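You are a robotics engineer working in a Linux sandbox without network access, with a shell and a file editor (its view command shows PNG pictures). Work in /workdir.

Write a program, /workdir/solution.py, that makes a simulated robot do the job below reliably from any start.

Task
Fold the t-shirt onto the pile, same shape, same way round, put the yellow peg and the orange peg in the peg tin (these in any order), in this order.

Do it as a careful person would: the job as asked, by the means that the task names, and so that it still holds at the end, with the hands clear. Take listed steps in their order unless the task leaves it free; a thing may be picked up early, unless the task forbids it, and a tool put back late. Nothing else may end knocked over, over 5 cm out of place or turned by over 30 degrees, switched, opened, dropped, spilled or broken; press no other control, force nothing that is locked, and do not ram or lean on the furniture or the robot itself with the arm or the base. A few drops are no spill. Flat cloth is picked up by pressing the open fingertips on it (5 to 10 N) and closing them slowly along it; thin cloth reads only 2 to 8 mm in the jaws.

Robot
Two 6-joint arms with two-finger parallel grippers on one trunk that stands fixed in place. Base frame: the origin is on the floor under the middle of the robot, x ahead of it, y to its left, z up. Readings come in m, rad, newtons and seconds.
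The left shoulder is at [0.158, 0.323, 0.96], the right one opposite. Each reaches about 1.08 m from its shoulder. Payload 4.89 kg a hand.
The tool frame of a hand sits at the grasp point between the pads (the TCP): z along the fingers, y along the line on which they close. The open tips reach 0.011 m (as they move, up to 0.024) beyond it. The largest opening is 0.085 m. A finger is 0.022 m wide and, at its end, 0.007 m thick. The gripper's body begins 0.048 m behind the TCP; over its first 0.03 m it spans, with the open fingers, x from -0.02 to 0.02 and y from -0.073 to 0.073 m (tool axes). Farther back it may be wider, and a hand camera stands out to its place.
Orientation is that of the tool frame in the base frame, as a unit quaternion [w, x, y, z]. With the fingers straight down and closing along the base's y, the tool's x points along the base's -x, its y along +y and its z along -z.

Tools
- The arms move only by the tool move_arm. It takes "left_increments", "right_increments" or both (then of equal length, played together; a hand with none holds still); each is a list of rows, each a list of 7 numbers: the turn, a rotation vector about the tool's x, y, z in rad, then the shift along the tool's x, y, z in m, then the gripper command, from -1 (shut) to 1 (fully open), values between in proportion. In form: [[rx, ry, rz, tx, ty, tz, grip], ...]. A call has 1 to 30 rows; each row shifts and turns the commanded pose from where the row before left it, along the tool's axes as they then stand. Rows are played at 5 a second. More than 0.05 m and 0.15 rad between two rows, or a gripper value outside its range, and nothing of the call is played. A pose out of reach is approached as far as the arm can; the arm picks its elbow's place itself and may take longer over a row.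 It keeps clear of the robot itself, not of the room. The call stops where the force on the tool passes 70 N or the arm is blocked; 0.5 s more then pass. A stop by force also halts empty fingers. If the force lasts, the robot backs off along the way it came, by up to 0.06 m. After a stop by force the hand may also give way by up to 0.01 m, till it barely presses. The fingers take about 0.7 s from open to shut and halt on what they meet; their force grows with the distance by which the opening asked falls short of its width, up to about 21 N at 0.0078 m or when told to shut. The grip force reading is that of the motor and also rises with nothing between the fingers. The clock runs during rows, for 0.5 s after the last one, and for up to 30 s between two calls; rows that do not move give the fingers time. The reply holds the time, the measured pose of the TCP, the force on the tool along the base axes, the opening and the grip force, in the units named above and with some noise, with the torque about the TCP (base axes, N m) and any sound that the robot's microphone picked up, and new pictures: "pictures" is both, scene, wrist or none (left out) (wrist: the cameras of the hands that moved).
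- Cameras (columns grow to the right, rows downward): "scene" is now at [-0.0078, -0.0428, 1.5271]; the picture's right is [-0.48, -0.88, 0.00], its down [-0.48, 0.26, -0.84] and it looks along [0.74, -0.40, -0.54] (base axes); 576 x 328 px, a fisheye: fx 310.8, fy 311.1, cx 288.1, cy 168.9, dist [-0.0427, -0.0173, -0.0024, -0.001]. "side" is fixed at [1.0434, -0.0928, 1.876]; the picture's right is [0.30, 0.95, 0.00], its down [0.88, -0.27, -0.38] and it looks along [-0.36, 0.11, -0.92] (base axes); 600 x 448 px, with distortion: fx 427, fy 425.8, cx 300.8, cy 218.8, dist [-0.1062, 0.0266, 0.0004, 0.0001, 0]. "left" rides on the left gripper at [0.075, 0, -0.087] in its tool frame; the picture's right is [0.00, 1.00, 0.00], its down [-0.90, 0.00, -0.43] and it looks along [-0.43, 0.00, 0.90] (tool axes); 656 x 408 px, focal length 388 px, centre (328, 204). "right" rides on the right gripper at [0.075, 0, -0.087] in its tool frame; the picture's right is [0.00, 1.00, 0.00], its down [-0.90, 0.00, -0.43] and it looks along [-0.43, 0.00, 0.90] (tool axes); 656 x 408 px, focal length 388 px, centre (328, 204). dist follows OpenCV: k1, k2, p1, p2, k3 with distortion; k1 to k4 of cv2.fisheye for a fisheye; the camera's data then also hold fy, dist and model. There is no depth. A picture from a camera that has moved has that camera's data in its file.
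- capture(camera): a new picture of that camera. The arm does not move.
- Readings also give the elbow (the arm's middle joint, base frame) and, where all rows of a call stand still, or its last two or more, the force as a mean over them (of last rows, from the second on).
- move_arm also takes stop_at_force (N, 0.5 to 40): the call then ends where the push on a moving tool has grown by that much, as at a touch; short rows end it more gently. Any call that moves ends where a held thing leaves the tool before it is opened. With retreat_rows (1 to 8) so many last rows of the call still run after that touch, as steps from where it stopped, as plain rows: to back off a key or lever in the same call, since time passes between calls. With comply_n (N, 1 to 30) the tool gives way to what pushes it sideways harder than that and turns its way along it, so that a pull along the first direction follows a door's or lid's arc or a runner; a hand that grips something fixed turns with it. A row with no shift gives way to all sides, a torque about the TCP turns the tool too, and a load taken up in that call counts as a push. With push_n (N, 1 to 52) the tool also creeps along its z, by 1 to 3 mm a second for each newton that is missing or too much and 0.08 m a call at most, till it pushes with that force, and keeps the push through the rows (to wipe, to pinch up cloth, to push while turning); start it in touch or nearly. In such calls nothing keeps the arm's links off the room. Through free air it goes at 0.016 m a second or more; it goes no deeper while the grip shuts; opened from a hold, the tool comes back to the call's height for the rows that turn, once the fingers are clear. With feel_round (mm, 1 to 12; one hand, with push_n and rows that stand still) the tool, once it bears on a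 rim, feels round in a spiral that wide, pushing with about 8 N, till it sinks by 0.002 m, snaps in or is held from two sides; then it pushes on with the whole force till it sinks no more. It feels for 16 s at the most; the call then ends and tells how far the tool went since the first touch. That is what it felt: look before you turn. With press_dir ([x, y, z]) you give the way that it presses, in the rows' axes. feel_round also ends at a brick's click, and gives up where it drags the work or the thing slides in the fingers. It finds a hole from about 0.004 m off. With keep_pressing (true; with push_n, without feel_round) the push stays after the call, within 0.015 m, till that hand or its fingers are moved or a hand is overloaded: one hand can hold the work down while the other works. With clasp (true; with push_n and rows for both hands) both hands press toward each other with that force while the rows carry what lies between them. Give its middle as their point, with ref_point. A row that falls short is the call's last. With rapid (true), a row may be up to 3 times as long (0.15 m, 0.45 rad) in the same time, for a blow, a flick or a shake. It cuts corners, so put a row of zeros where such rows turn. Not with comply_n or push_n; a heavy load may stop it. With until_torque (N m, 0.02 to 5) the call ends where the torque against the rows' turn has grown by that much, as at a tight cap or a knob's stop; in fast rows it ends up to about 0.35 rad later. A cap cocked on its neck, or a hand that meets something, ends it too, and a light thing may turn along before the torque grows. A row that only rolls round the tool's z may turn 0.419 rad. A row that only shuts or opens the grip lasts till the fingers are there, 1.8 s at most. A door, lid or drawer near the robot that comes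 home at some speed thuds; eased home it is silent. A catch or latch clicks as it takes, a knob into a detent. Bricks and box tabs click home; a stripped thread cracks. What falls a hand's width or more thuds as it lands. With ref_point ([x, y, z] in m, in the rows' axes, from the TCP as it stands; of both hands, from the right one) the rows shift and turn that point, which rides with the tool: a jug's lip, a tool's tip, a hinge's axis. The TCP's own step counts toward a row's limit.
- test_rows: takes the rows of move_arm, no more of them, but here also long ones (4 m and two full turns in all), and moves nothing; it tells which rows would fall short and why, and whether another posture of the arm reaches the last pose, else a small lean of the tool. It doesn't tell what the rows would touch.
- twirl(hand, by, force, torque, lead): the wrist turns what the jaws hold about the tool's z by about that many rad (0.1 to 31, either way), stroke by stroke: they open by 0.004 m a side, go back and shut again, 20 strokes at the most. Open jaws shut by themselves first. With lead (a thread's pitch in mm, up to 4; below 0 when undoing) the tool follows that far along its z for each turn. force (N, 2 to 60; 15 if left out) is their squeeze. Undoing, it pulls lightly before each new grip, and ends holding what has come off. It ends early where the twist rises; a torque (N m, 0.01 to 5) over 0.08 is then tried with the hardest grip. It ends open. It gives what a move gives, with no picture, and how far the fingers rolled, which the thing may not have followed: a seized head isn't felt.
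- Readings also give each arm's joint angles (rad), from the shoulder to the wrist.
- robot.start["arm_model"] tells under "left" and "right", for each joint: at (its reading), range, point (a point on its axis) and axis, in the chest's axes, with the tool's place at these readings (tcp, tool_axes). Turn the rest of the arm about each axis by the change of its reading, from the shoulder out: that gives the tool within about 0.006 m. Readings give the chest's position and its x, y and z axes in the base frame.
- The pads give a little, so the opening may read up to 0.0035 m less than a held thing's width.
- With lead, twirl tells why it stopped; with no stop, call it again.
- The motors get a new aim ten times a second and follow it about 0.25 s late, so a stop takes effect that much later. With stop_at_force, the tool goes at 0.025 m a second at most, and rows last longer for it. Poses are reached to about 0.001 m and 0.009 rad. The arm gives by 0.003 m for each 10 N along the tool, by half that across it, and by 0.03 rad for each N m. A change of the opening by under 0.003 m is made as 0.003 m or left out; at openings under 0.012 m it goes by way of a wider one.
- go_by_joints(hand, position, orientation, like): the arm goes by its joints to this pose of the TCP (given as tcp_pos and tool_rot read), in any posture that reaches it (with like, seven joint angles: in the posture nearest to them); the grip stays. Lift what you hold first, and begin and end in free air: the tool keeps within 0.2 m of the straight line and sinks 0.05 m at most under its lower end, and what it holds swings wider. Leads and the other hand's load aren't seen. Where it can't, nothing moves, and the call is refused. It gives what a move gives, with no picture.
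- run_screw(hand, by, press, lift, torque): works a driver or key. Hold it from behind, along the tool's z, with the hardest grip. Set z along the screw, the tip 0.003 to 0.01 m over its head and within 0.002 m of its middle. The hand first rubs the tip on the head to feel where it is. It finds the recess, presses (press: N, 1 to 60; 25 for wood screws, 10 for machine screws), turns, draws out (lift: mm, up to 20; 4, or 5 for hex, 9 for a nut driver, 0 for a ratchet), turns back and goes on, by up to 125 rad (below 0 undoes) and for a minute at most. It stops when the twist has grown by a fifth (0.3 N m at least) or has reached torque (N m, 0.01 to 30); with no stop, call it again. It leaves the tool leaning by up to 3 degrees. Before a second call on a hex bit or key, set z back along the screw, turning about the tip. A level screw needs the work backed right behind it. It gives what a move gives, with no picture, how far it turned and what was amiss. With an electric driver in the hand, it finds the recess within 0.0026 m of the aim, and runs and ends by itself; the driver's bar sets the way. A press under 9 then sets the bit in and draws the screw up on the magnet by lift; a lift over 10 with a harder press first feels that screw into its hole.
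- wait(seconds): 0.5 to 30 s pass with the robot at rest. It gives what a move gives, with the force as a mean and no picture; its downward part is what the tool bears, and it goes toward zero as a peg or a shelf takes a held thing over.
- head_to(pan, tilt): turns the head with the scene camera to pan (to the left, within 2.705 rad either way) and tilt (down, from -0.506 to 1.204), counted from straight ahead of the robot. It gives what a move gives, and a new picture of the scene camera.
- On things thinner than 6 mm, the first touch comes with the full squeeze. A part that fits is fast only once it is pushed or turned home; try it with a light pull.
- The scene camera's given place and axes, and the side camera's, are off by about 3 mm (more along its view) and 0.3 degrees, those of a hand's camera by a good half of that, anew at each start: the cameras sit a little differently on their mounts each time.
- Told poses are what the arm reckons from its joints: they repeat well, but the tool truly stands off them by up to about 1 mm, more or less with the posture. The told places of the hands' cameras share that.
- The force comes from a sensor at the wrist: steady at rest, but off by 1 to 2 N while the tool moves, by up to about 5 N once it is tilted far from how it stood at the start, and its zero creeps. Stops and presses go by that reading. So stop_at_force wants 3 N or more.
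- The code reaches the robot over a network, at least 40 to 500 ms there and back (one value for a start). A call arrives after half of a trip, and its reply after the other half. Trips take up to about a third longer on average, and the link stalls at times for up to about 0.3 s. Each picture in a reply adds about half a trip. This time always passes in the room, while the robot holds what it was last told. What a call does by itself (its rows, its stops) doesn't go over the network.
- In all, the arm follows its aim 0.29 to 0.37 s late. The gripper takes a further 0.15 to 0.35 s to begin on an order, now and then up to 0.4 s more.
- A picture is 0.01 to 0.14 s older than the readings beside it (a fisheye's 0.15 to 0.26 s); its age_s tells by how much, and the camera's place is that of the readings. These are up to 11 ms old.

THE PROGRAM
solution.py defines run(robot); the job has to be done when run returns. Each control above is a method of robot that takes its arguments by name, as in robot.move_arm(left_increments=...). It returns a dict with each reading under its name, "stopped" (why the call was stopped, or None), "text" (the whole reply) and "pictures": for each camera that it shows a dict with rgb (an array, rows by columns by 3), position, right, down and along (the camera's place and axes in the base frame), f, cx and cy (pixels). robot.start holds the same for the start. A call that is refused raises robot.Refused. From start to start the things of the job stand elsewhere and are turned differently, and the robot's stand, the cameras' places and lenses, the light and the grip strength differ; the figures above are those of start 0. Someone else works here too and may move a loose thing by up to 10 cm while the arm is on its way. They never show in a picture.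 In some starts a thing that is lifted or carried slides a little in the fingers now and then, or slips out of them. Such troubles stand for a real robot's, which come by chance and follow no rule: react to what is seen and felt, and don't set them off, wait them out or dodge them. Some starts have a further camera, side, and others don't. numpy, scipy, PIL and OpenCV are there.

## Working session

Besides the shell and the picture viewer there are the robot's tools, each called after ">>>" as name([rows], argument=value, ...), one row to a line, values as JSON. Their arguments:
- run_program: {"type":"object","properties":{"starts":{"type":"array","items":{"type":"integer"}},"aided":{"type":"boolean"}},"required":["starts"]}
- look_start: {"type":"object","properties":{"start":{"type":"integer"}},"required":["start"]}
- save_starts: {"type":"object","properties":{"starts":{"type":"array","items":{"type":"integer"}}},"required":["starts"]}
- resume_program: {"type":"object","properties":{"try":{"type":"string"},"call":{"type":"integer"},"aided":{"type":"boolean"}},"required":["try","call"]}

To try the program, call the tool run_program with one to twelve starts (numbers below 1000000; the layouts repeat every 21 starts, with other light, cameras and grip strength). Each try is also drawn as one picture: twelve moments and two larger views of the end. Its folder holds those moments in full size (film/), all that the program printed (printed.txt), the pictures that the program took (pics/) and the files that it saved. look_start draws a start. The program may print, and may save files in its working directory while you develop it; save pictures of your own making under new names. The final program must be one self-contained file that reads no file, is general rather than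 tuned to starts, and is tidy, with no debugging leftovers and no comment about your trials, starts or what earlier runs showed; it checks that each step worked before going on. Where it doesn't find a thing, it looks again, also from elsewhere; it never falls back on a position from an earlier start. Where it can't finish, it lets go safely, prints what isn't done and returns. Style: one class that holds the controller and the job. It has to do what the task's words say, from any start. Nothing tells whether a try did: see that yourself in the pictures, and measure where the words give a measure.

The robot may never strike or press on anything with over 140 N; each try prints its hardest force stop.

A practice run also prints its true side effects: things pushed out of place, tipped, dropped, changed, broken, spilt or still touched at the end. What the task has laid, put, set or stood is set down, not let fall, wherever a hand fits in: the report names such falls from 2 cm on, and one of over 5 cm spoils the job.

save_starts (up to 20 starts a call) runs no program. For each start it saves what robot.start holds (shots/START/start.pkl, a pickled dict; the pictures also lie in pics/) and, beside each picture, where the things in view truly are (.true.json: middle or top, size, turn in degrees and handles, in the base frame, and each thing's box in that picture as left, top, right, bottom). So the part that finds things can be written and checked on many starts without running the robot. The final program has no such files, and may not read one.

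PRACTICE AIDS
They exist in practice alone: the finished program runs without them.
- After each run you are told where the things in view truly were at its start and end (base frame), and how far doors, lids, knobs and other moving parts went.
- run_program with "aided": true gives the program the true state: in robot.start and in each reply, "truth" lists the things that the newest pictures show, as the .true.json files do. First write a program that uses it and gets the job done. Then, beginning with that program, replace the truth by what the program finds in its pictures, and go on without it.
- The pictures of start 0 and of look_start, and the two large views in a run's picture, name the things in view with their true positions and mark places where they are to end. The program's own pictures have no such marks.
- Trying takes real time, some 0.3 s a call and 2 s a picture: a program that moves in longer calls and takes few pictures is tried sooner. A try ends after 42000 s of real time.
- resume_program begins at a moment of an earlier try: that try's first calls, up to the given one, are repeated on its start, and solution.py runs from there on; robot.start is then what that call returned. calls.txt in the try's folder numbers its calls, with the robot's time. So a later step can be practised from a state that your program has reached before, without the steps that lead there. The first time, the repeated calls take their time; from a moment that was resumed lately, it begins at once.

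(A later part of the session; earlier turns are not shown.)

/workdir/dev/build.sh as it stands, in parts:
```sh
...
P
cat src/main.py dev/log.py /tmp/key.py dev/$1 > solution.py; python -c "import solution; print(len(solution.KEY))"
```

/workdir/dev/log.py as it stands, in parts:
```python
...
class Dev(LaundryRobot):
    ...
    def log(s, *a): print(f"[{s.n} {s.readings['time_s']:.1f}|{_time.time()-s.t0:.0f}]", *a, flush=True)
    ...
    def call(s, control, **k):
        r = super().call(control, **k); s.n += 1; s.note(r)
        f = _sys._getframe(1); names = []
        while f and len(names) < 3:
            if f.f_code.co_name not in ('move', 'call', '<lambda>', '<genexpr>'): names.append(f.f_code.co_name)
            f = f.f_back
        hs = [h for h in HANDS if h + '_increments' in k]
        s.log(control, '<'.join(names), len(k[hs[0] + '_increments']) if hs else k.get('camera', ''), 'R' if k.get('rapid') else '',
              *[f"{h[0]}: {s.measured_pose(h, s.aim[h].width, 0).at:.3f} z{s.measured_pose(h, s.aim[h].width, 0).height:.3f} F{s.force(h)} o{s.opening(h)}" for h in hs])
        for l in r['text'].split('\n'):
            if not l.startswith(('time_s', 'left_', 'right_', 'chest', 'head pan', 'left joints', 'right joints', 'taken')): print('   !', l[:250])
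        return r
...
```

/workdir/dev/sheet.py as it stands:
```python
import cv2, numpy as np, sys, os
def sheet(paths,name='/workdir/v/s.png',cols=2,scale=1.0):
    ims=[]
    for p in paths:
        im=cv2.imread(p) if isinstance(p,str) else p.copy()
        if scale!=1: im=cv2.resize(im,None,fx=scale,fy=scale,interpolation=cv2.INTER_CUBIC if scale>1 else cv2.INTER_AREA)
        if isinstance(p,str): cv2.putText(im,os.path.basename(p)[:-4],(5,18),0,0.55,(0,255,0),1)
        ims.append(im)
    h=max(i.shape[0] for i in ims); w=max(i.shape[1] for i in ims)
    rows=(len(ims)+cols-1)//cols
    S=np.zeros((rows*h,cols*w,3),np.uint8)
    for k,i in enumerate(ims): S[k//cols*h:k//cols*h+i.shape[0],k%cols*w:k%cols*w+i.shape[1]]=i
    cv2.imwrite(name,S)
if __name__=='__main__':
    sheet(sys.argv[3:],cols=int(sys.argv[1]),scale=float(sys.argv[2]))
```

```bash
cd /workdir && cat dev/stage.py dev/pv.py; ls runs/011_start6 runs/011_start6/pics | head -80; grep -v "stops so far" runs/011_start6/printed.txt | cut -c1-260 | sed -n 1,200p
```

```text
"""stage.py batch pattern index cols scale [starts]: the pictures taken by the index-th capture whose log line matches"""
import sys,glob,re,os; sys.path.insert(0,'/workdir/dev')
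from sheet import sheet; import cv2
def caps(d):
    """(log line, following text, file) for each wrist/side capture"""
    L=open(d+'/printed.txt').read().split('\n'); out=[]; idx={}
    files={c:sorted(glob.glob(f'{d}/pics/*_{c}.png'))[1:] for c in('left','right','side')}
    for i,l in enumerate(L):
        m=re.match(r'\[\d+ \S+\] capture \S+ (left|right|side)',l)
        if m:
            k=idx.get(m[1],0); idx[m[1]]=k+1
            if k<len(files[m[1]]): out.append((l,L[i+1],files[m[1]][k]))
    return out
if __name__=='__main__':
    b,pat,ks,cols,sc=sys.argv[1:6]; ims=[]
    ds=[f'/workdir/runs/{b}_start{n}' for n in sys.argv[6:]] or sorted(glob.glob(f'/workdir/runs/{b}_*'))
    for d in ds:
        c=[x for x in caps(d) if re.search(pat,x[0])]
        for k in map(int,ks.split(',')):
            if -len(c)<=k<len(c):
                im=cv2.imread(c[k][2]); cr=os.environ.get('CROP')
                if cr: x0,y0,x1,y1=map(int,cr.split(',')); im=im[y0:y1,x0:x1]
                im=cv2.resize(im,None,fx=float(sc),fy=float(sc),interpolation=cv2.INTER_AREA if float(sc)<1 else cv2.INTER_CUBIC)
                cv2.putText(im,d.split('start')[-1]+':'+c[k][2].split('/')[-1][:3],(3,14),0,0.5,(0,255,0),1); ims.append(im)
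    sheet(ims,cols=int(cols))
"""pv.py batch pattern indices cols res z [starts]: ortho views in the pile's frame (collar up) of matching captures"""
import sys,re,glob; sys.path.insert(0,'/workdir/dev')
from cam import *; from sheet import sheet; from stage import caps
import json
def frames(d):
    """for each capture line: pile place in base frame as last seen"""
    L=open(d+'/printed.txt').read().split('\n'); out={}; pile=None
    for l in L:
        m=re.search(r'>> table \((\S+)\) (\S+)',l)
        if m: org,inw=complex(m[1]),np.exp(1j*np.radians(float(m[2])))
        m=re.search(r'>> (?:see )?pile (\S+j) (\S+)',l)
        if m: pile=(org+complex(m[1])*inw,np.exp(1j*np.radians(float(m[2])))*inw)
        if ' capture ' in l or 'move_arm' in l: out[l]=pile
    return out
def view(path,pile,res,z,half=0.19):
    c=load(path); t=np.arange(half,-half,-res); g=pile[0]+(t[:,None]+1j*t[None,:])*pile[1]
    P=np.dstack([g.real,g.imag,np.full(g.shape,z)]); uv=project(c,P.reshape(-1,3)).reshape(*g.shape,2).astype(np.float32)
    im=cv2.remap(cv2.imread(path),uv[...,0],uv[...,1],cv2.INTER_CUBIC); im=cv2.convertScaleAbs(im,alpha=1.25)
    px=lambda a,b:(int((half-b)/res),int((half-a)/res))
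    for a in np.arange(-0.15,0.151,0.05):
        for b in np.arange(-0.15,0.151,0.05): cv2.drawMarker(im,px(a,b),(255,255,255),0,4)
    cv2.rectangle(im,px(0.1145,0.0945),px(-0.1145,-0.0945),(0,255,0),1); return im
if __name__=='__main__':
    b,pat,ks,cols,res,z=sys.argv[1:7]; ims=[]
    ds=[f'/workdir/runs/{b}_start{n}' for n in sys.argv[7:]] or sorted(glob.glob(f'/workdir/runs/{b}_*'))
    for d in ds:
        F=frames(d); c=[x for x in caps(d) if re.search(pat,x[0])]
        for k in map(int,ks.split(',')):
            if -len(c)<=k<len(c):
                im=view(c[k][2],F[c[k][0]],float(res),0.74+float(z)); cv2.putText(im,d.split('start')[-1]+':'+c[k][2].split('/')[-1][:3],(3,14),0,0.5,(0,255,0),1); ims.append(im)
    sheet(ims,cols=int(cols))
runs/011_start6:
calls.txt
film
film.png
pics
printed.txt
solution.py

runs/011_start6/pics:
000_left.json
000_left.png
000_right.json
000_right.png
000_scene.json
000_scene.png
000_side.json
000_side.png
002_scene.json
002_scene.png
003_scene.json
003_scene.png
008_right.json
008_right.png
013_left.json
013_left.png
015_left.json
015_left.png
025_left.json
025_left.png
034_left.json
034_left.png
036_left.json
036_left.png
045_left.json
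045_left.png
047_right.json
047_right.png
048_scene.json
048_scene.png
049_left.json
049_left.png
050_right.json
050_right.png
052_right.json
052_right.png
053_scene.json
053_scene.png
054_left.json
054_left.png
055_right.json
055_right.png
057_right.json
057_right.png
058_scene.json
058_scene.png
059_left.json
059_left.png
060_right.json
060_right.png
061_scene.json
061_scene.png
062_scene.json
062_scene.png
063_scene.json
063_scene.png
064_scene.json
064_scene.png
066_left.json
066_left.png
067_scene.json
067_scene.png
068_scene.json
068_scene.png
069_scene.json
069_scene.png
070_scene.json
070_scene.png
072_right.json
072_right.png
077_right.json
>> var 6 {'TUCK_WIDTH': 0.045, 'PINCH_LINE': 0.064}
[1 2.1|5] move_arm rest<survey<survey 2 R l: 0.460+0.420j z0.300 F[0.4 0.3 0. ] o0.0853 r: 0.460-0.420j z0.300 F[-0.1  0.   0.5] o0.0853
[2 3.6|10] head_to scene_picture<survey<survey  
[3 5.1|15] head_to scene_picture<survey<survey  
[3 5.1|15] >> table (0.7013109916414458-0.002039596739191897j) -0.16663072016691047 [-0.84   0.565]
[3 5.1|15] >> survey shirt 0.217-0.224j true 0.192-0.229j 0 corners 0.207-0.240j 0.187-0.176j 0.173-0.136j 0.241-0.315j neck 0.216-0.117j top 0.813
[3 5.1|15] >> survey pile 0.252-0.526j 
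[3 5.1|15] >> survey tin 0.214+0.075j true 0.218+0.068j 58
[3 5.1|15] >> survey yellow peg 0.172+0.326j true 0.169+0.319j -164
[3 5.1|15] >> survey orange peg 0.220+0.233j true 0.216+0.226j -165
[4 8.8|24] move_arm touch<measure_table<measure_table 8 R l: -0.243+0.421j z0.299 F[-0.1 -0.2  0.4] o0.0853 r: 0.090-0.691j z0.030 F[ 0.1 -0.3  0.4] o0.0
[5 11.2|31] move_arm touch<measure_table<measure_table 2  r: 0.090-0.691j z0.000 F[-0.1  0.4  1.1] o0.0
   ! stopped in row 2 (right hand): the force on the tool changed by as much as was asked; the commanded pose now lies on the row's line, as far along as the tool got
[5 11.2|31] >> felt 0.0001 [-0.1  0.4  1.1] [ 0.2  0.1 -0.3]
[6 13.3|36] move_arm look_at<look_at<inspect 6 R l: -0.244+0.420j z0.299 F[ 0.1 -0.2 -0.3] o0.0853 r: 0.163-0.516j z0.310 F[ 0.2 -0.2  0. ] o0.0853
[7 13.3|37] capture look_at<look_at<inspect right 
[8 15.8|43] move_arm touch<measure_pile<measure_pile 6 R l: -0.244+0.421j z0.299 F[ 0.2 -0.2 -0.2] o0.0853 r: 0.208-0.514j z0.070 F[ 0.1 -0.2  0.5] o0.0
[9 18.3|51] move_arm touch<measure_pile<measure_pile 2  r: 0.208-0.514j z0.040 F[0.  0.  1.3] o0.0
   ! stopped in row 2 (right hand): the force on the tool changed by as much as was asked; the commanded pose now lies on the row's line, as far along as the tool got
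[9 18.3|51] >> pile 0.246-0.530j -23.1 size 0.220+0.183j h 0.0402 true 0.250-0.533j -113
[10 21.1|62] move_arm look_at<look_at<inspect 8 R l: 0.170+0.093j z0.199 F[-0.3 -0.3  0. ] o0.0853 r: -0.240-0.419j z0.299 F[ 0.3 -0.3  0.2] o0.0848
[11 21.1|63] capture look_at<look_at<inspect left 
[11 21.1|63] >> tin 0.215+0.070j 58 size 0.143+0.097j true 0.218+0.068j 58
[12 23.1|67] move_arm look_at<look_at<inspect 3 R l: 0.144+0.331j z0.200 F[ 0.3 -0.1  0.7] o0.0853 r: -0.240-0.420j z0.299 F[ 0.2 -0.9  0.2] o0.0848
[13 23.1|68] capture look_at<look_at<inspect left 
[13 23.1|68] >> yellow peg 0.166+0.319j 16 true 0.169+0.319j -164
[14 25.5|73] move_arm carry<move_peg<move_peg 6 R l: 0.165+0.321j z0.004 F[-0.2 -0.1  0.5] o0.042
[15 28.0|79] move_arm carry<move_peg<move_peg 5  l: 0.165+0.321j z0.004 F[ 0.2 -0.2  0.2] o0.0152
[16 30.1|85] move_arm carry<move_peg<move_peg 6  l: 0.079+0.392j z0.024 F[ 0.2 -0.2  0. ] o0.0152
[17 32.1|93] move_arm carry<move_peg<move_peg 1  l: 0.079+0.391j z0.004 F[0.4 0.  0.3] o0.0152
   ! stopped in row 1 (left hand): the force on the tool changed by as much as was asked; the commanded pose now lies on the row's line, as far along as the tool got
[18 34.4|98] move_arm carry<move_peg<move_peg 6  l: 0.078+0.391j z0.090 F[ 0.  -0.1  0.3] o0.0268
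[18 34.4|98] >> moved yellow peg 0.166+0.319j -> 0.080+0.390j True
[19 36.3|103] move_arm look_at<look_at<inspect 4 R l: 0.195+0.239j z0.201 F[ 0.1 -0.1  0.7] o0.0853 r: -0.239-0.419j z0.300 F[0.  0.2 0.5] o0.0848
[20 36.3|105] capture look_at<look_at<inspect left 
[20 36.3|105] >> orange peg 0.214+0.227j 15 true 0.216+0.226j -165
[21 38.8|110] move_arm carry<move_peg<move_peg 6 R l: 0.214+0.227j z0.004 F[0.2 0.1 0.2] o0.0423
[22 41.0|117] move_arm carry<move_peg<move_peg 5  l: 0.214+0.227j z0.004 F[ 0.1 -0.3 -0.1] o0.0152
[23 44.1|126] move_arm carry<move_peg<move_peg 11  l: 0.110+0.490j z0.024 F[ 0.4 -0.3  0.2] o0.0152
[24 45.9|133] move_arm carry<move_peg<move_peg 1  l: 0.110+0.490j z0.004 F[-0.2 -0.3  0.5] o0.0152
[25 48.2|139] move_arm carry<move_peg<move_peg 6  l: 0.110+0.489j z0.090 F[ 0.1  0.3 -0.3] o0.0268
[25 48.2|139] >> moved orange peg 0.214+0.227j -> 0.110+0.490j True
[26 50.8|146] move_arm look_at<look_at<inspect 6 R l: 0.173+0.086j z0.200 F[ 0.2 -0.1 -0.1] o0.0848 r: -0.240-0.419j z0.300 F[-0.1 -0.2  0.2] o0.0848
[27 50.8|148] capture look_at<look_at<inspect left 
[27 50.8|148] >> tin 0.216+0.069j 58 size 0.143+0.097j true 0.218+0.068j 58
[28 52.4|152] move_arm look_at<look_at<inspect 2  l: 0.175+0.086j z0.200 F[ 0.3 -0.3  0.1] o0.0848 r: -0.240-0.419j z0.300 F[-0.1 -0.3  0. ] o0.0848
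[29 52.4|153] capture look_at<look_at<inspect left 
[29 52.4|153] >> tin 0.216+0.070j 58 size 0.143+0.097j true 0.218+0.068j 58
[30 55.3|161] move_arm carry<slide_tin<make_room 8 R l: 0.178+0.093j z0.018 F[-0.1 -0.5  0.4] o0.0404
[31 57.6|168] move_arm carry<slide_tin<make_room 5  l: 0.178+0.093j z0.018 F[ 0.5 -0.2  0.5] o0.0027
[32 60.9|183] move_arm carry<slide_tin<make_room 12  l: 0.209+0.455j z0.023 F[ 0.1 -0.6 -0.7] o0.0027
[33 62.2|188] move_arm carry<slide_tin<make_room 1  l: 0.210+0.454j z0.021 F[-0.4 -0.3  0.9] o0.0027
   ! stopped in row 1 (left hand): the force on the tool changed by as much as was asked; the commanded pose now lies on the row's line, as far along as the tool got
[34 64.7|196] move_arm carry<slide_tin<make_room 6  l: 0.210+0.454j z0.090 F[ 0.2  0.2 -0.5] o0.04
[35 66.8|202] move_arm look_at<look_at<inspect 3 R l: 0.184+0.410j z0.200 F[0.5 0.  0.4] o0.0853 r: -0.240-0.419j z0.300 F[-0.1  0.3  0.7] o0.0848
[36 66.8|204] capture look_at<look_at<inspect left 
[36 66.8|204] >> tin 0.208+0.411j 180 size 0.143+0.092j true 0.210+0.411j 0
[36 66.8|204] >> spots Place(at=(0.11-0.19500000000000928j), yaw=-1.5707963267948966) 0.12499999999999073 0.08017449503613445
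[37 69.3|211] move_arm look_at<look_at<inspect 5 R l: -0.242+0.421j z0.300 F[ 0.4 -0.1  0.5] o0.0853 r: 0.130-0.244j z0.310 F[0.  0.  0.6] o0.0848
[38 69.3|213] capture look_at<look_at<inspect right 
[39 72.4|224] move_arm heap_grips<spread_shirt<spread_shirt 7 R l: 0.183-0.109j z0.100 F[-0.3  0.9 -0.3] o0.0504 r: 0.250-0.330j z0.100 F[-0.1 -0.1  0.5] o0.05
[40 72.4|226] capture heap_mismatch<heap_mismatch<heap_grips left 
[40 72.4|226] >> mismatch 0.02209
[41 72.4|228] capture heap_mismatch<heap_mismatch<heap_grips right 
[41 72.4|228] >> mismatch 0.00000
[42 76.0|237] move_arm look_at<look_at<inspect 8 R l: -0.243+0.421j z0.300 F[ 0.3 -0.6  0.1] o0.0853 r: 0.103-0.246j z0.310 F[ 0.  -0.2  0.1] o0.0848
[43 76.0|239] capture look_at<look_at<inspect right 
[44 79.0|250] move_arm heap_grips<spread_shirt<spread_shirt 7 R l: 0.183-0.108j z0.099 F[-0.3  1.2 -0.1] o0.0504 r: 0.251-0.329j z0.100 F[0.2 0.  0.1] o0.0504
[45 79.0|252] capture heap_mismatch<heap_mismatch<heap_grips left 
[45 79.0|252] >> mismatch 0.02185
[46 79.0|254] capture heap_mismatch<heap_mismatch<heap_grips right 
[46 79.0|254] >> mismatch 0.00000
[47 82.6|264] move_arm look_at<look_at<inspect 8 R l: -0.243+0.420j z0.300 F[ 0.  -0.1  0.1] o0.0853 r: 0.104-0.246j z0.310 F[ 0.3 -0.1 -0.2] o0.0853
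[48 82.6|265] capture look_at<look_at<inspect right 
[49 85.9|275] move_arm heap_grips<spread_shirt<spread_shirt 7 R l: 0.183-0.109j z0.099 F[-1.   1.3 -0.2] o0.0496 r: 0.251-0.330j z0.100 F[-0.3 -0.5  0.6] o0.0496
[50 85.9|277] capture heap_mismatch<heap_mismatch<heap_grips left 
[50 85.9|277] >> mismatch 0.02163
[51 85.9|279] capture heap_mismatch<heap_mismatch<heap_grips right 
[51 85.9|279] >> mismatch 0.00000
[52 96.5|715] move_arm pinch<spread_shirt<spread_shirt 12 R l: 0.183-0.108j z0.006 F[-3.1  0.9  5.3] o0.0048 r: 0.252-0.330j z0.004 F[0.8 1.8 7.1] o0.0044
[53 100.1|844] move_arm carry_cloth<spread_shirt<spread_shirt 12 R l: 0.000+0.209j z0.443 F[-0.5  0.1 -0.7] o0.0048 r: 0.001-0.050j z0.476 F[0.3 2.4 0.8] o0.004
[54 103.5|962] move_arm carry_cloth<spread_shirt<spread_shirt 11 R l: -0.006+0.208j z0.021 F[-0.1  0.3  0.6] o0.0048 r: 0.045-0.047j z0.023 F[0.4 2.3 2.1] o0.004
[55 105.5|1021] move_arm let_go<spread_shirt<spread_shirt 5  l: -0.006+0.258j z0.094 F[-0.1  1.3  0.3] o0.0396 r: 0.046-0.097j z0.096 F[-0.2  1.7  1.6] o0.04
[55 105.5|1021] >> spread true 0.109+0.083j 0 corners 0.245-0.110j 0.341+0.153j 0.138+0.194j 0.050-0.053j neck 0.016+0.185j top 0.781
[56 107.9|1038] move_arm look_at<look_at<see_spread_shirt 7 R l: -0.004+0.059j z0.420 F[ 0.5 -0.3 -0.2] o0.0853 r: -0.240-0.419j z0.300 F[0.3 0.4 1. ] o0.0853
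[57 107.9|1039] capture look_at<look_at<see_spread_shirt left 
[57 107.9|1039] >> area (np.float64(0.09275175000000001), np.int64(0))
[58 112.9|1126] move_arm pinch<straighten_shirt<straighten_shirt 18 R l: 0.309+0.133j z0.006 F[ 0.2 -0.2  7. ] o0.0036 r: 0.239-0.073j z0.004 F[ 0.2 -1.5  4.7] o0.0027
[59 116.5|1257] move_arm carry_cloth<straighten_shirt<straighten_shirt 13 R l: -0.050+0.238j z0.459 F[ 0.3 -0.8 -0.2] o0.0036 r: -0.049+0.011j z0.461 F[ 0.4  0.1 -0.2] o0.0024
[60 120.6|1368] move_arm carry_cloth<straighten_shirt<straighten_shirt 15  l: 0.270+0.238j z0.011 F[-0.6  0.2  0.4] o0.0036 r: 0.271+0.012j z0.013 F[-0.8  0.5  1.2] o0.0024
[61 123.1|1425] move_arm let_go<straighten_shirt<straighten_shirt 5  l: 0.270+0.258j z0.083 F[ 0.  -0.4 -0.5] o0.0356 r: 0.271-0.009j z0.086 F[0.3 1.  1. ] o0.0356
[61 123.1|1425] >> straight True true 0.073+0.130j 0 corners 0.280-0.003j 0.286+0.251j -0.012+0.352j 0.003-0.042j neck -0.004+0.141j top 0.759
[62 125.9|1439] move_arm look_at<look_at<inspect 7 R l: -0.242+0.421j z0.299 F[ 0.1 -0.3 -0.2] o0.0853 r: 0.156-0.519j z0.310 F[-0.2  0.1  0.4] o0.0853
[63 125.9|1440] capture look_at<look_at<inspect right 
[63 125.9|1440] >> see pile 0.246-0.531j -22.8 true 0.250-0.533j -113
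[63 125.9|1440] >> push 0.246-0.531j -23 -> 0.110-0.195j -90 diff 0.98 dir 180
[64 128.6|1448] move_arm push_pile<push_pile<slide_pile 7 R r: 0.362-0.625j z0.009 F[0.6 0.8 1.4] o0.07
[65 134.4|1477] move_arm push_pile<push_pile<slide_pile 24  r: 0.069-0.339j z0.010 F[0.  1.1 0.7] o0.07
[66 137.1|1486] move_arm look_at<look_at<inspect 9 R l: -0.242+0.421j z0.299 F[-0.1  0.1  0.3] o0.0853 r: 0.024-0.220j z0.311 F[ 0.3 -0.4  0.2] o0.0832
[67 137.1|1487] capture look_at<look_at<inspect right 
[67 137.1|1487] >> see pile 0.085-0.183j -75.3 true 0.087-0.186j -166
[67 137.1|1487] >> push 0.085-0.183j -75 -> 0.113-0.309j -90 diff 0.21 dir 0
[68 140.3|1503] move_arm push_pile<push_pile<slide_pile 9 R r: 0.058-0.039j z0.010 F[ 0.3 -1.   0.5] o0.07
[69 143.1|1517] move_arm push_pile<push_pile<slide_pile 9  r: 0.122-0.163j z0.009 F[ 0.3 -1.   0.3] o0.07
[70 145.6|1525] move_arm look_at<look_at<inspect 8 R l: -0.242+0.421j z0.299 F[-0.2  0.2  0.2] o0.0853 r: 0.024-0.322j z0.310 F[ 0.8 -0.1 -0.3] o0.0853
[71 145.6|1527] capture look_at<look_at<inspect right 
[71 145.6|1527] >> see pile 0.113-0.301j -86.5 true 0.115-0.304j -177
[71 145.6|1527] >> push 0.113-0.301j -86 -> 0.110-0.195j -90 diff 0.11 dir 180
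[72 148.9|1535] move_arm push_pile<push_pile<slide_pile 9 R r: 0.116-0.446j z0.009 F[0.1 0.9 1.1] o0.07
[73 151.2|1545] move_arm push_pile<push_pile<slide_pile 7  r: 0.104-0.340j z0.009 F[0.  0.9 0.6] o0.07
[74 153.5|1552] move_arm look_at<look_at<inspect 7 R l: -0.242+0.421j z0.299 F[-0.4 -0.3  0.2] o0.0853 r: 0.024-0.221j z0.311 F[ 0.2 -0.2 -0.3] o0.0853
[75 153.5|1553] capture look_at<look_at<inspect right 
[75 153.5|1553] >> see pile 0.107-0.192j -89.1 true 0.107-0.194j -179
[76 155.8|1559] move_arm look_at<look_at<see_spread_shirt 5 R l: -0.004+0.105j z0.418 F[-0.3  0.2  0. ] o0.0853 r: -0.240-0.418j z0.299 F[ 0.4 -0.1  0. ] o0.0853
[77 155.8|1560] capture look_at<look_at<see_spread_shirt left 
[77 155.8|1560] >> area (np.float64(0.09755325000000001), np.int64(563))
[77 155.8|1560] >> waist (array([ 0.079+0.253j,  0.082+0.005j, -0.074-0.004j]), np.float64(0.2470956638512923)) true 0.073+0.130j 0 corners 0.280-0.003j 0.286+0.251j -0.012+0.352j 0.003-0.042j neck -0.003+0.141j top 0.759
[78 162.6|1717] move_arm pinch<halve_onto_pile<halve_onto_pile 16 R l: 0.079+0.253j z0.003 F[ 0.2 -0.1  7.5] o0.0032 r: 0.085+0.007j z0.003 F[ 0.7 -0.5  4.1] o0.0027
[79 169.1|1942] move_arm carry_cloth<halve_onto_pile<halve_onto_pile 27  l: -0.047-0.319j z0.298 F[-0.6  1.3 -0.8] o0.0027 r: 0.204-0.315j z0.301 F[0.1 0.3 0.2] o0.0027
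[80 172.3|2071] move_arm carry_cloth<halve_onto_pile<halve_onto_pile 10  l: -0.050-0.096j z0.059 F[-0.6  0.7 -0.5] o0.0027 r: 0.202-0.091j z0.061 F[ 0.  -0.3  1. ] o0.0027
[81 174.8|2163] move_arm let_go<halve_onto_pile<halve_onto_pile 5  l: -0.050-0.066j z0.132 F[-0.5  0.6 -0.5] o0.0348 r: 0.201-0.061j z0.135 F[0.2 0.3 0.5] o0.0348
[81 174.8|2163] >> halved True
[82 177.0|2201] move_arm look_at<look_at<print_offset 6 R l: -0.242+0.421j z0.300 F[ 0.2 -0.9 -0.1] o0.0853 r: 0.108-0.276j z0.301 F[ 0.4 -0.1  0.4] o0.0848
[83 177.0|2202] capture look_at<look_at<print_offset right 
[83 177.0|2202] >> print -0.031 own (71+97j z2) (87-118j z-39) (-3-129j z-131) (56+122j z1) neck (116-49j z44) out (51+153j z10) (-108+105j z24) (-111-132j z-28) (118-97j z42) top 0.065
[84 188.0|2713] move_arm pinch<tuck<tuck 17 R l: 0.163-0.122j z0.050 F[ 0.4  0.1 10.2] o0.004 r: 0.167-0.248j z0.047 F[0.6 0.1 9.3] o0.0044
[85 190.0|2825] move_arm carry_cloth<tuck<tuck 5  l: 0.098-0.123j z0.139 F[-0.7 -1.2 -0.1] o0.004 r: 0.081-0.249j z0.175 F[ 0.8  2.  -1.1] o0.004
[86 192.6|2950] move_arm carry_cloth<tuck<tuck 7  l: 0.201-0.121j z0.059 F[-2.5  0.8  1.4] o0.004 r: 0.206-0.247j z0.060 F[-0.1  0.1  0.8] o0.004
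[87 195.0|3042] move_arm let_go<tuck<tuck 5  l: 0.231-0.120j z0.131 F[-0.8  1.2  0.1] o0.0352 r: 0.236-0.247j z0.134 F[0.3 0.1 0.2] o0.0352
[87 195.0|3042] >> tucked True [1.    0.057 0.097]
[88 197.8|3053] move_arm look_at<look_at<print_offset 8 R l: -0.242+0.420j z0.299 F[ 0.4  0.1 -0.2] o0.0853 r: 0.110-0.275j z0.300 F[ 0.3 -0.4  0.2] o0.0853
[89 197.8|3055] capture look_at<look_at<print_offset right 
[89 197.8|3055] >> print 0.027 own (35+61j z45) (70-121j z-7) (-18-143j z-76) (51+49j z48) neck (108+3j z44) out (92+107j z58) (-104+107j z57) (-120-124j z17) (70-121j z-7) top 0.083
[90 204.9|3517] move_arm pinch<tuck<tuck 17 R l: 0.041-0.124j z0.050 F[-8.2  0.2 15.3] o0.0044 r: 0.047-0.248j z0.047 F[-5.4  0.6 11.5] o0.0048
[91 206.9|3668] move_arm carry_cloth<tuck<tuck 5  l: 0.107-0.122j z0.140 F[-0.1 -2.   0.6] o0.004 r: 0.133-0.247j z0.175 F[-0.6  3.6 -1.3] o0.0044
[92 209.0|3766] move_arm carry_cloth<tuck<tuck 5  l: 0.032-0.123j z0.059 F[ 0.8 -0.2  1.4] o0.004 r: 0.036-0.249j z0.060 F[1. 1. 1.] o0.0044
[93 211.4|3859] move_arm let_go<tuck<tuck 5  l: 0.002-0.123j z0.131 F[-0.3  0.9 -0.6] o0.0352 r: 0.006-0.249j z0.134 F[ 0.5 -0.2  0.6] o0.0356
[93 211.4|3859] >> tucked True [-1.     0.061  0.073]
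[94 213.8|3875] move_arm look_at<look_at<print_offset 7 R l: -0.242+0.421j z0.299 F[ 0.7  0.2 -0.5] o0.0853 r: 0.109-0.274j z0.300 F[ 0.2 -0.4  0.3] o0.0853
[95 213.8|3877] capture look_at<look_at<print_offset right 
[95 213.8|3877] >> print -0.001 own (20-30j z46) (58-37j z43) (22-67j z43) (42-22j z50) neck (106-28j z44) out (-107+41j z61) (-122-76j z59) (91-83j z59) (109+33j z52) top 0.090
[96 216.2|3883] move_arm side_look<tuck_sides<fold_shirt 6 R r: 0.280-0.310j z0.110 F[0.2 0.6 1. ] o0.0853
[97 216.2|3884] capture side_look<tuck_sides<fold_shirt right 
[98 220.4|3895] move_arm side_look<tuck_sides<fold_shirt 13 R r: -0.061-0.219j z0.080 F[0.1 1.3 3.3] o0.0853
[99 220.4|3897] capture side_look<tuck_sides<fold_shirt right 
[100 223.6|3906] move_arm rest<tuck_sides<fold_shirt 4 R l: -0.242+0.421j z0.299 F[ 0.2 -0.3 -0.3] o0.0853 r: -0.238-0.417j z0.299 F[0.5 0.2 0.7] o0.0853
[100 223.6|3906] >> final pile 0.1073-0.1916j -1.5552 0.7013-0.0020j 1.0000-0.0029j
[101 226.2|3914] move_arm look_at<look_at<packet_place 4 R l: -0.242+0.421j z0.299 F[ 0.2 -0.4 -0.2] o0.0853 r: 0.012-0.220j z0.331 F[ 0.5 -0.5  0.3] o0.0853
[102 226.2|3915] capture look_at<look_at<packet_place right 
[102 226.2|3915] >> packet 0.083-0.181j 86 own (20-30j z46) (58-37j z43) (22-67j z43) (42-22j z50) neck (106-28j z44) out (-107+41j z61) (-122-76j z59) (91-83j z59) (109+33j z52) top 0.090 | red true 0.124-0.194j 178 white true 0.114-0.198j 176
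[102 226.2|3916] >> push 0.107-0.192j -89 -> 0.246-0.531j -23 diff 0.48 dir 0
[103 229.6|3923] move_arm push_pile<push_pile<slide_pile 10 R r: 0.101-0.045j z0.010 F[ 0.1 -0.7  0.7] o0.0692
[104 234.6|4054] move_arm push_pile<push_pile<slide_pile 20  r: 0.110-0.481j z0.011 F[ 2.  -1.7  5.3] o0.0728
[105 236.8|4088] move_arm look_at<look_at<packet_place 5 R l: -0.242+0.421j z0.299 F[-0.4 -0.4  0. ] o0.0853 r: 0.146-0.518j z0.331 F[0.6 0.  0.3] o0.0848
[106 236.8|4091] capture look_at<look_at<packet_place right 
[106 236.8|4091] >> packet 0.235-0.477j 176 own (-8+47j z45) (28+56j z43) (9+14j z43) (9+64j z50) neck (71+81j z43) out (51+139j z53) (-158+49j z67) (-123-53j z57) (78+22j z57) top 0.089 | red true 0.239-0.434j -93 white true 0.204-0.431j -106
[106 236.8|4091] >> see pile 0.246-0.453j 0.3 true 0.239-0.434j -93
[106 236.8|4091] >> push 0.246-0.453j 0 -> 0.224-0.631j -7 diff 0.16 dir -90
[107 240.0|4098] move_arm push_pile<push_pile<slide_pile 9 R r: 0.257-0.326j z0.009 F[-0.1 -1.   0.4] o0.0704
[108 243.0|4166] move_arm push_pile<push_pile<slide_pile 10  r: 0.250-0.505j z0.009 F[ 0.3 -1.4  0.2] o0.0704
[109 245.5|4173] move_arm look_at<look_at<packet_place 8 R l: -0.242+0.421j z0.299 F[-0.3 -0.2 -0.3] o0.0853 r: 0.126-0.607j z0.330 F[0.2 0.5 0.6] o0.0853
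[110 245.5|4174] capture look_at<look_at<packet_place right 
[110 245.5|4174] >> packet 0.204-0.673j 170 own (6-49j z45) (43-56j z43) (9-86j z43) (28-41j z50) neck (92-49j z43) out (97+12j z53) (-121+19j z61) (-137-96j z57) (75-107j z56) top 0.089 | red true 0.214-0.628j -100 white true 0.179-0.618j -113
[110 245.5|4174] >> see pile 0.217-0.651j -6.0 true 0.214-0.628j -100
[110 245.5|4174] >> push 0.217-0.651j -6 -> 0.246-0.531j -23 diff 0.19 dir 90
[111 248.6|4182] move_arm push_pile<push_pile<slide_pile 9 R r: 0.191-0.776j z0.009 F[0.1 0.5 0.2] o0.07
[112 251.8|4246] move_arm push_pile<push_pile<slide_pile 11  r: 0.185-0.643j z0.009 F[0.6 1.3 1.2] o0.07
[113 254.1|4266] move_arm look_at<look_at<packet_place 7 R l: -0.242+0.421j z0.299 F[ 0.1 -0.6 -0.5] o0.0853 r: 0.146-0.519j z0.331 F[ 0.4 -0.6  0.1] o0.0853
[114 254.1|4268] capture look_at<look_at<packet_place right 
[114 254.1|4268] >> packet 0.209-0.563j 163 own (3-46j z45) (41-45j z43) (11-82j z43) (23-33j z50) neck (86-30j z43) out (81+30j z53) (-143-10j z67) (-131-116j z57) (81-89j z56) top 0.089 | red true 0.224-0.521j -106 white true 0.191-0.508j -118
[114 254.1|4268] >> see pile 0.226-0.543j -12.5 true 0.224-0.521j -106
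[114 254.1|4268] >> push 0.226-0.543j -12 -> 0.214-0.630j 2 diff 0.22 dir -90
[115 257.3|4286] move_arm push_pile<push_pile<slide_pile 9 R r: 0.240-0.414j z0.010 F[1.  0.9 4.8] o0.0704
[116 259.6|4339] move_arm push_pile<push_pile<slide_pile 7  r: 0.197-0.504j z0.009 F[ 0.6 -1.4 -0.1] o0.07
[117 262.0|4351] move_arm look_at<look_at<packet_place 7 R l: -0.242+0.421j z0.299 F[ 0.4 -0.4  0. ] o0.0853 r: 0.116-0.606j z0.330 F[-0.3 -0.3  0. ] o0.0853
[118 262.0|4352] capture look_at<look_at<packet_place right 
[118 262.0|4352] >> packet 0.205-0.678j 176 own (11-54j z45) (48-62j z43) (12-91j z43) (34-45j z50) neck (96-57j z43) out (104+3j z53) (-122+13j z67) (-135-93j z57) (78-115j z56) top 0.089 | red true 0.211-0.633j -94 white true 0.178-0.633j -107
[118 262.0|4352] >> see pile 0.216-0.655j 0.2 true 0.211-0.633j -94
[118 262.0|4352] >> push 0.216-0.655j 0 -> 0.217-0.621j -10 diff 0.63 dir 90
[119 265.0|4360] move_arm push_pile<push_pile<slide_pile 8 R r: 0.172-0.783j z0.008 F[0.2 0.5 1.1] o0.0704
[120 267.4|4414] move_arm push_pile<push_pile<slide_pile 7  r: 0.152-0.739j z0.009 F[0.  0.9 0.4] o0.0704
[121 270.0|4431] move_arm look_at<look_at<packet_place 8 R l: -0.242+0.421j z0.299 F[ 0.2 -0.2  0. ] o0.0853 r: 0.119-0.598j z0.330 F[0.2 0.1 0. ] o0.0853
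[122 270.0|4433] capture look_at<look_at<packet_place right 
[122 270.0|4433] >> packet 0.200-0.656j 175 own (12-39j z45) (49-41j z43) (20-75j z43) (33-27j z50) neck (97-26j z43) out (92+34j z53) (-132+1j z67) (-124-106j z57) (89-86j z56) top 0.089 | red true 0.206-0.611j -95 white true 0.173-0.611j -107
[122 270.0|4433] >> see pile 0.212-0.632j -0.7 true 0.206-0.611j -95
[122 270.0|4433] >> push 0.212-0.632j -1 -> 0.246-0.531j -23 diff 0.52 dir 90
[123 273.4|4444] move_arm push_pile<push_pile<slide_pile 10 R r: 0.174-0.759j z0.009 F[ 0.2 -0.1  0.8] o0.0692
[124 276.1|4519] move_arm push_pile<push_pile<slide_pile 9  r: 0.164-0.634j z0.009 F[0.6 1.3 1.3] o0.0692
[125 279.2|4544] move_arm look_at<look_at<packet_place 7 R l: -0.242+0.421j z0.299 F[-0.3 -0.5 -0.3] o0.0853 r: 0.146-0.518j z0.330 F[ 0.3 -0.2  0.6] o0.0853
[126 279.2|4546] capture look_at<look_at<packet_place right 
[126 279.2|4546] >> packet 0.210-0.553j 168 own (0-35j z45) (38-31j z43) (13-70j z43) (19-20j z50) neck (82-10j z43) out (69+49j z53) (-148-15j z67) (-121-121j z54) (83-71j z55) top 0.089 | red true 0.220-0.512j -99 white true 0.188-0.507j -111
[126 279.2|4546] >> see pile 0.224-0.531j -7.4 true 0.220-0.512j -99
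[126 279.2|4546] >> push 0.224-0.531j -7 -> 0.181-0.661j -12 diff 0.34 dir -90
[127 282.3|4556] move_arm push_pile<push_pile<slide_pile 9 R r: 0.259-0.406j z0.009 F[ 0.6 -0.9  0.8] o0.0704
[128 285.0|4630] move_arm push_pile<push_pile<slide_pile 9  r: 0.226-0.540j z0.009 F[-0.1 -1.6 -0.3] o0.0704
[129 287.4|4639] move_arm look_at<look_at<packet_place 8 R l: -0.242+0.421j z0.298 F[-0.1 -0.6 -0.4] o0.0853 r: 0.085-0.632j z0.330 F[0.7 0.1 0.7] o0.0853
[130 287.4|4641] capture look_at<look_at<packet_place right 
[130 287.4|4641] >> packet 0.165-0.697j 165 own (14-44j z45) (52-49j z43) (19-81j z43) (36-34j z50) neck (100-40j z43) out (102+20j z53) (-124+12j z67) (-124-98j z55) (85-99j z55) top 0.089 | red true 0.178-0.655j -103 white true 0.146-0.647j -115
[130 287.4|4641] >> see pile 0.180-0.676j -10.5 true 0.178-0.655j -103
Stopped: the pile would not go where it should. Not done: putting the pile and the tin back; putting the pegs in the tin.
```

```bash
cd /workdir && sed -n 1,14p runs/011_start6/calls.txt | cut -c1-200; ls runs/011_start6/pics/*.png | sed 's/.*\///' | tr '\n' ' '; cat dev/sheet.py dev/cam.py; cat runs/011_start6/pics/072_right.json | head -50
```

```text
1 2.1 s move_arm
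2 3.6 s head_to
3 5.1 s head_to
4 8.8 s move_arm
5 11.2 s move_arm
6 13.3 s move_arm
7 13.6 s capture
8 15.8 s move_arm
9 18.3 s move_arm
10 21.1 s move_arm
11 21.4 s capture
12 23.1 s move_arm
13 23.3 s capture
14 25.5 s move_arm
000_left.png 000_right.png 000_scene.png 000_side.png 002_scene.png 003_scene.png 008_right.png 013_left.png 015_left.png 025_left.png 034_left.png 036_left.png 045_left.png 047_right.png 048_scene.png 049_left.png 050_right.png 052_right.png 053_scene.png 054_left.png 055_right.png 057_right.png 058_scene.png 059_left.png 060_right.png 061_scene.png 062_scene.png 063_scene.png 064_scene.png 066_left.png 067_scene.png 068_scene.png 069_scene.png 070_scene.png 072_right.png 077_right.png 082_right.png 087_right.png 089_left.png 090_scene.png 091_scene.png 092_scene.png 093_scene.png 095_right.png 096_scene.png 097_left.png 097_right.png 098_scene.png 099_scene.png 101_right.png 102_scene.png 103_left.png 103_right.png 104_scene.png 105_scene.png 107_right.png 109_right.png 111_right.png 112_scene.png 114_right.png 119_right.png 123_right.png 128_right.png 132_right.png 137_right.png 141_right.png 146_right.png import cv2, numpy as np, sys, os
def sheet(paths,name='/workdir/v/s.png',cols=2,scale=1.0):
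    ims=[]
    for p in paths:
        im=cv2.imread(p) if isinstance(p,str) else p.copy()
        if scale!=1: im=cv2.resize(im,None,fx=scale,fy=scale,interpolation=cv2.INTER_CUBIC if scale>1 else cv2.INTER_AREA)
        if isinstance(p,str): cv2.putText(im,os.path.basename(p)[:-4],(5,18),0,0.55,(0,255,0),1)
        ims.append(im)
    h=max(i.shape[0] for i in ims); w=max(i.shape[1] for i in ims)
    rows=(len(ims)+cols-1)//cols
    S=np.zeros((rows*h,cols*w,3),np.uint8)
    for k,i in enumerate(ims): S[k//cols*h:k//cols*h+i.shape[0],k%cols*w:k%cols*w+i.shape[1]]=i
    cv2.imwrite(name,S)
if __name__=='__main__':
    sheet(sys.argv[3:],cols=int(sys.argv[1]),scale=float(sys.argv[2]))
import numpy as np, cv2, json
def load(path):
    c=json.load(open(path[:-4]+'.json')); c['rgb']=cv2.imread(path)[:,:,::-1].copy(); return c
def project(c,P):
    A=np.array([c['right'],c['down'],c['along']],float); q=(np.asarray(P,float)-np.array(c['position']))@A.T
    z=np.maximum(q[...,2],1e-6); x=q[...,0]/z; y=q[...,1]/z
    m=c.get('model')
    if m=='fisheye':
        k=c['dist']; r=np.hypot(x,y)+1e-12; t=np.minimum(np.arctan(r),1.3); s=t*(1+k[0]*t**2+k[1]*t**4+k[2]*t**6+k[3]*t**8)/r; x=x*s;y=y*s
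    elif m=='radial':
        k=c['dist']; r2=x*x+y*y; s=1+k[0]*r2+k[1]*r2*r2; x,y=x*s+2*k[2]*x*y+k[3]*(r2+2*x*x),y*s+k[2]*(r2+2*y*y)+2*k[3]*x*y
    return np.stack([c['f']*x+c['cx'],c.get('fy',c['f'])*y+c['cy']],-1)
def ray(c,uv):
    uv=np.asarray(uv,float).reshape(-1,1,2); K=np.array([[c['f'],0,c['cx']],[0,c.get('fy',c['f']),c['cy']],[0,0,1]])
    m=c.get('model')
    if m=='fisheye': n=cv2.fisheye.undistortPoints(uv,K,np.array(c['dist'],float))
    elif m=='radial': n=cv2.undistortPoints(uv,K,np.array(c['dist'],float))
    else: n=cv2.undistortPoints(uv,K,None)
    n=n.reshape(-1,2); d=np.c_[n,np.ones(len(n))]@np.array([c['right'],c['down'],c['along']],float)
    return d/np.linalg.norm(d,axis=1,keepdims=True)
def onplane(c,uv,z):
    d=ray(c,uv); p=np.array(c['position']); return p+d*((z-p[2])/d[:,2])[:,None]
def ortho(c,x0,x1,y0,y1,res,z=0.74):
    xs=np.arange(x1,x0,-res); ys=np.arange(y1,y0,-res)
    P=np.stack([*np.meshgrid(xs,ys,indexing='ij'),np.full((len(xs),len(ys)),z)],-1)
    uv=project(c,P).astype(np.float32)
    return cv2.remap(np.ascontiguousarray(c['rgb'][:,:,::-1]),uv[...,0],uv[...,1],cv2.INTER_LINEAR)
{"position": [0.781, -0.5124, 1.1473], "right": [0.1282, 0.9917, 0.0047], "down": [0.8964, -0.1179, 0.4274], "along": [0.4244, -0.0506, -0.904], "f": 388.0, "cx": 328.0, "cy": 204.0, "age_s": 0.04}
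```

```bash
cd /workdir && python - <<'E'
import re
s=open('dev/stage.py').read()
old=s[s.index("    for i,l in enumerate(L):"):s.index("    return out")]
new='''    last=''
    for i,l in enumerate(L):
        m=re.match(r'\\[\\d+ \\S+\\] capture \\S+ (left|right|side)',l); cams=[m[1]] if m else []
        if '011_' in d and 'move_arm carry_cloth<tuck' in l and 'pinch<tuck' in last: cams=['left','right']
        if ' PICS ' in l: cams=[c for c in l.split(' PICS ')[1].split() if c!='scene']
        if ' move_arm ' in l: last=l
        for c in cams:
            k=idx.get(c,0); idx[c]=k+1
            if k<len(files[c]): out.append((l if m else l+' CAM'+c,L[i+1],files[c][k]))
'''
open('dev/stage.py','w').write(s.replace(old,new))
s=open('dev/pv.py').read()
s=s.replace("F[c[k][0]]","F[c[k][0].split(' CAM')[0]]")
open('dev/pv.py','w').write(s)
s=open('dev/log.py').read()
s=s.replace('''for h in hs])
''','''for h in hs],
              *(['PICS', *r['pictures']] if control == 'move_arm' and r.get('pictures') else []))
''')
open('dev/log.py','w').write(s)
E
python dev/pv.py 011 print_offset 0,1,2 6 0.0012 0.06 2 5 6 32 36 7 15 38
```

```text
(no output)
```

View /workdir/v/s.png

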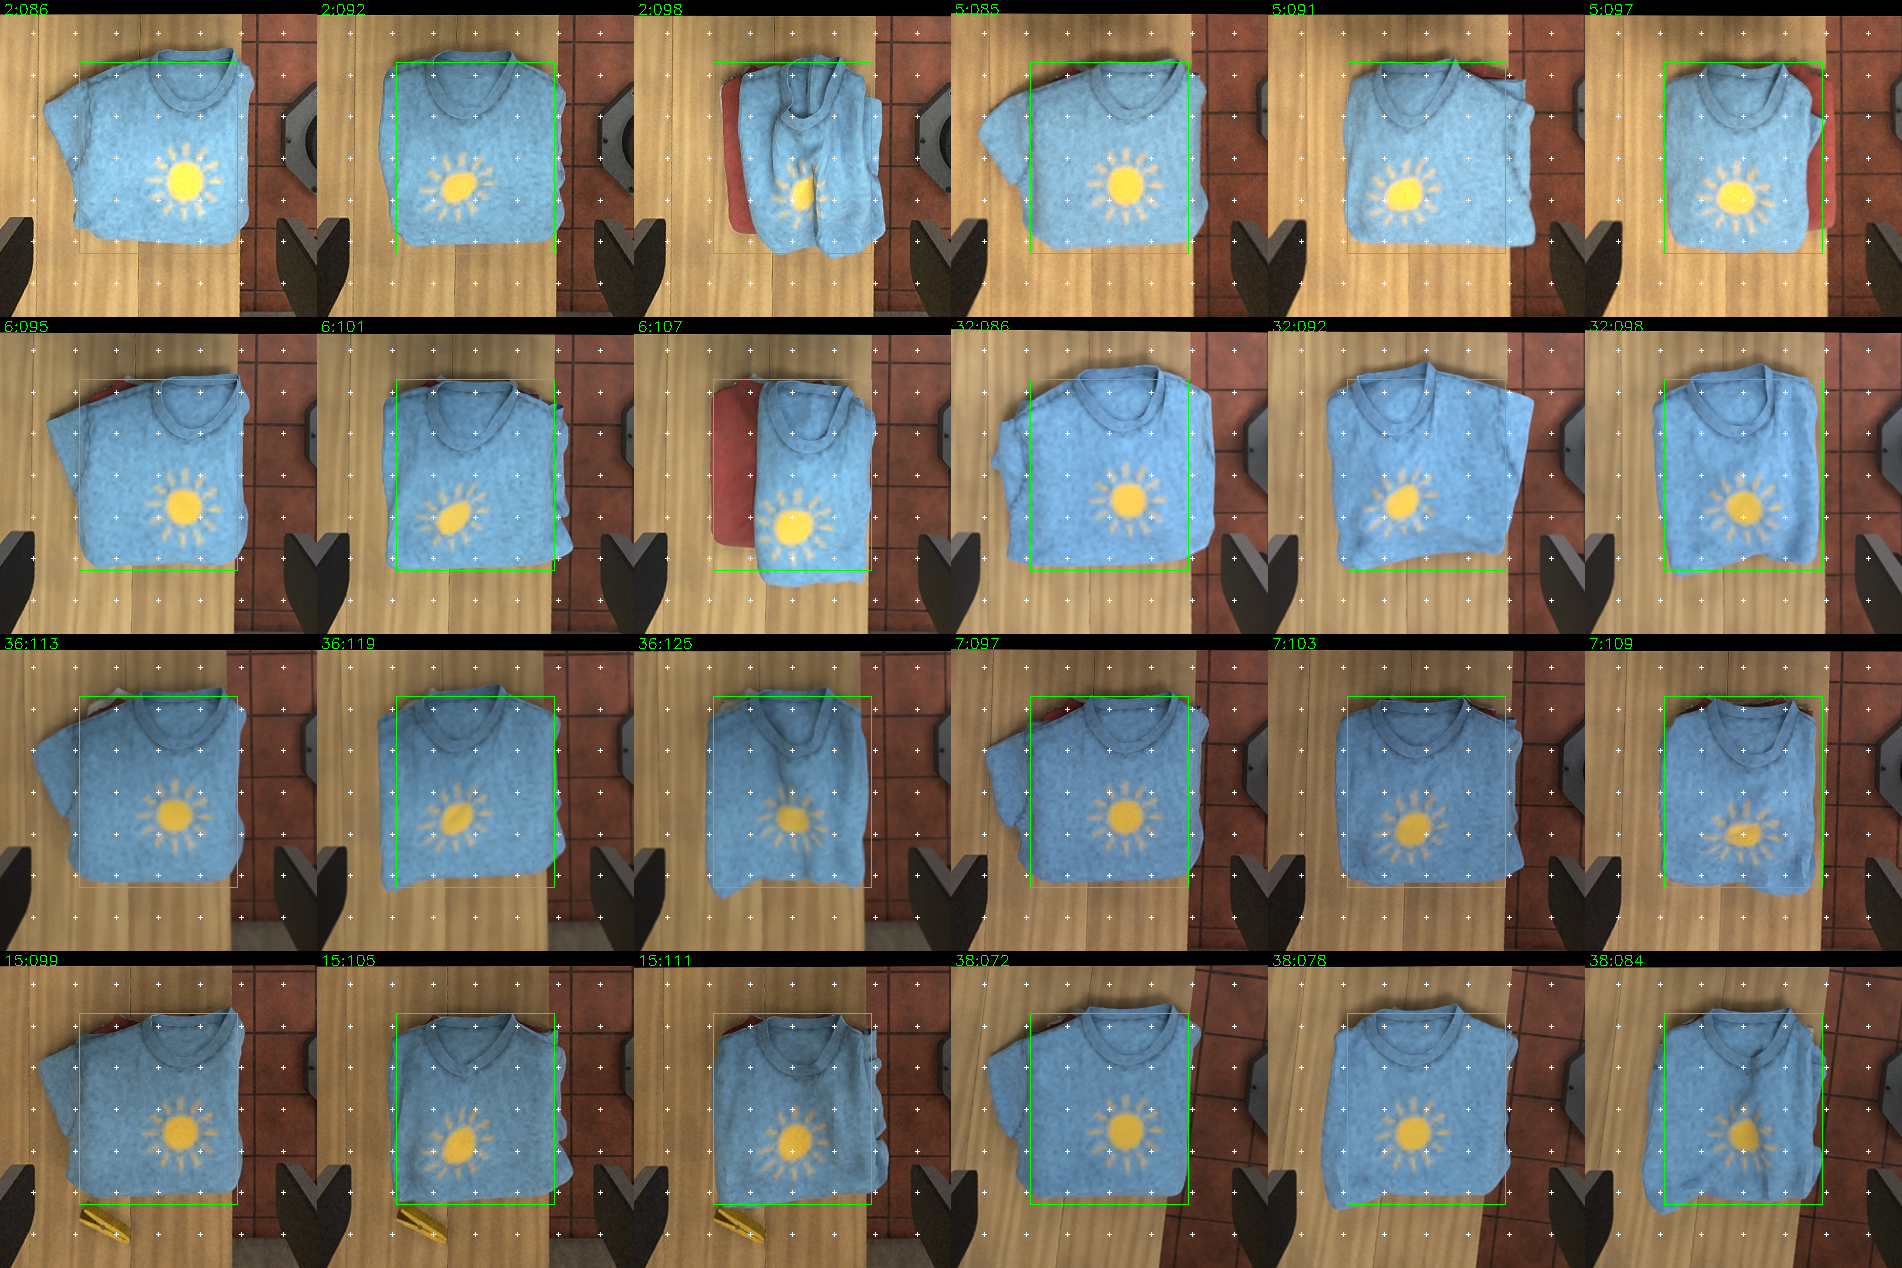

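```bash
cd /workdir && python dev/stage.py 011 'carry_cloth<tuck' 0,1,2,3 4 0.72 2 5 6 32 15 38
```

```text
(no output)
```

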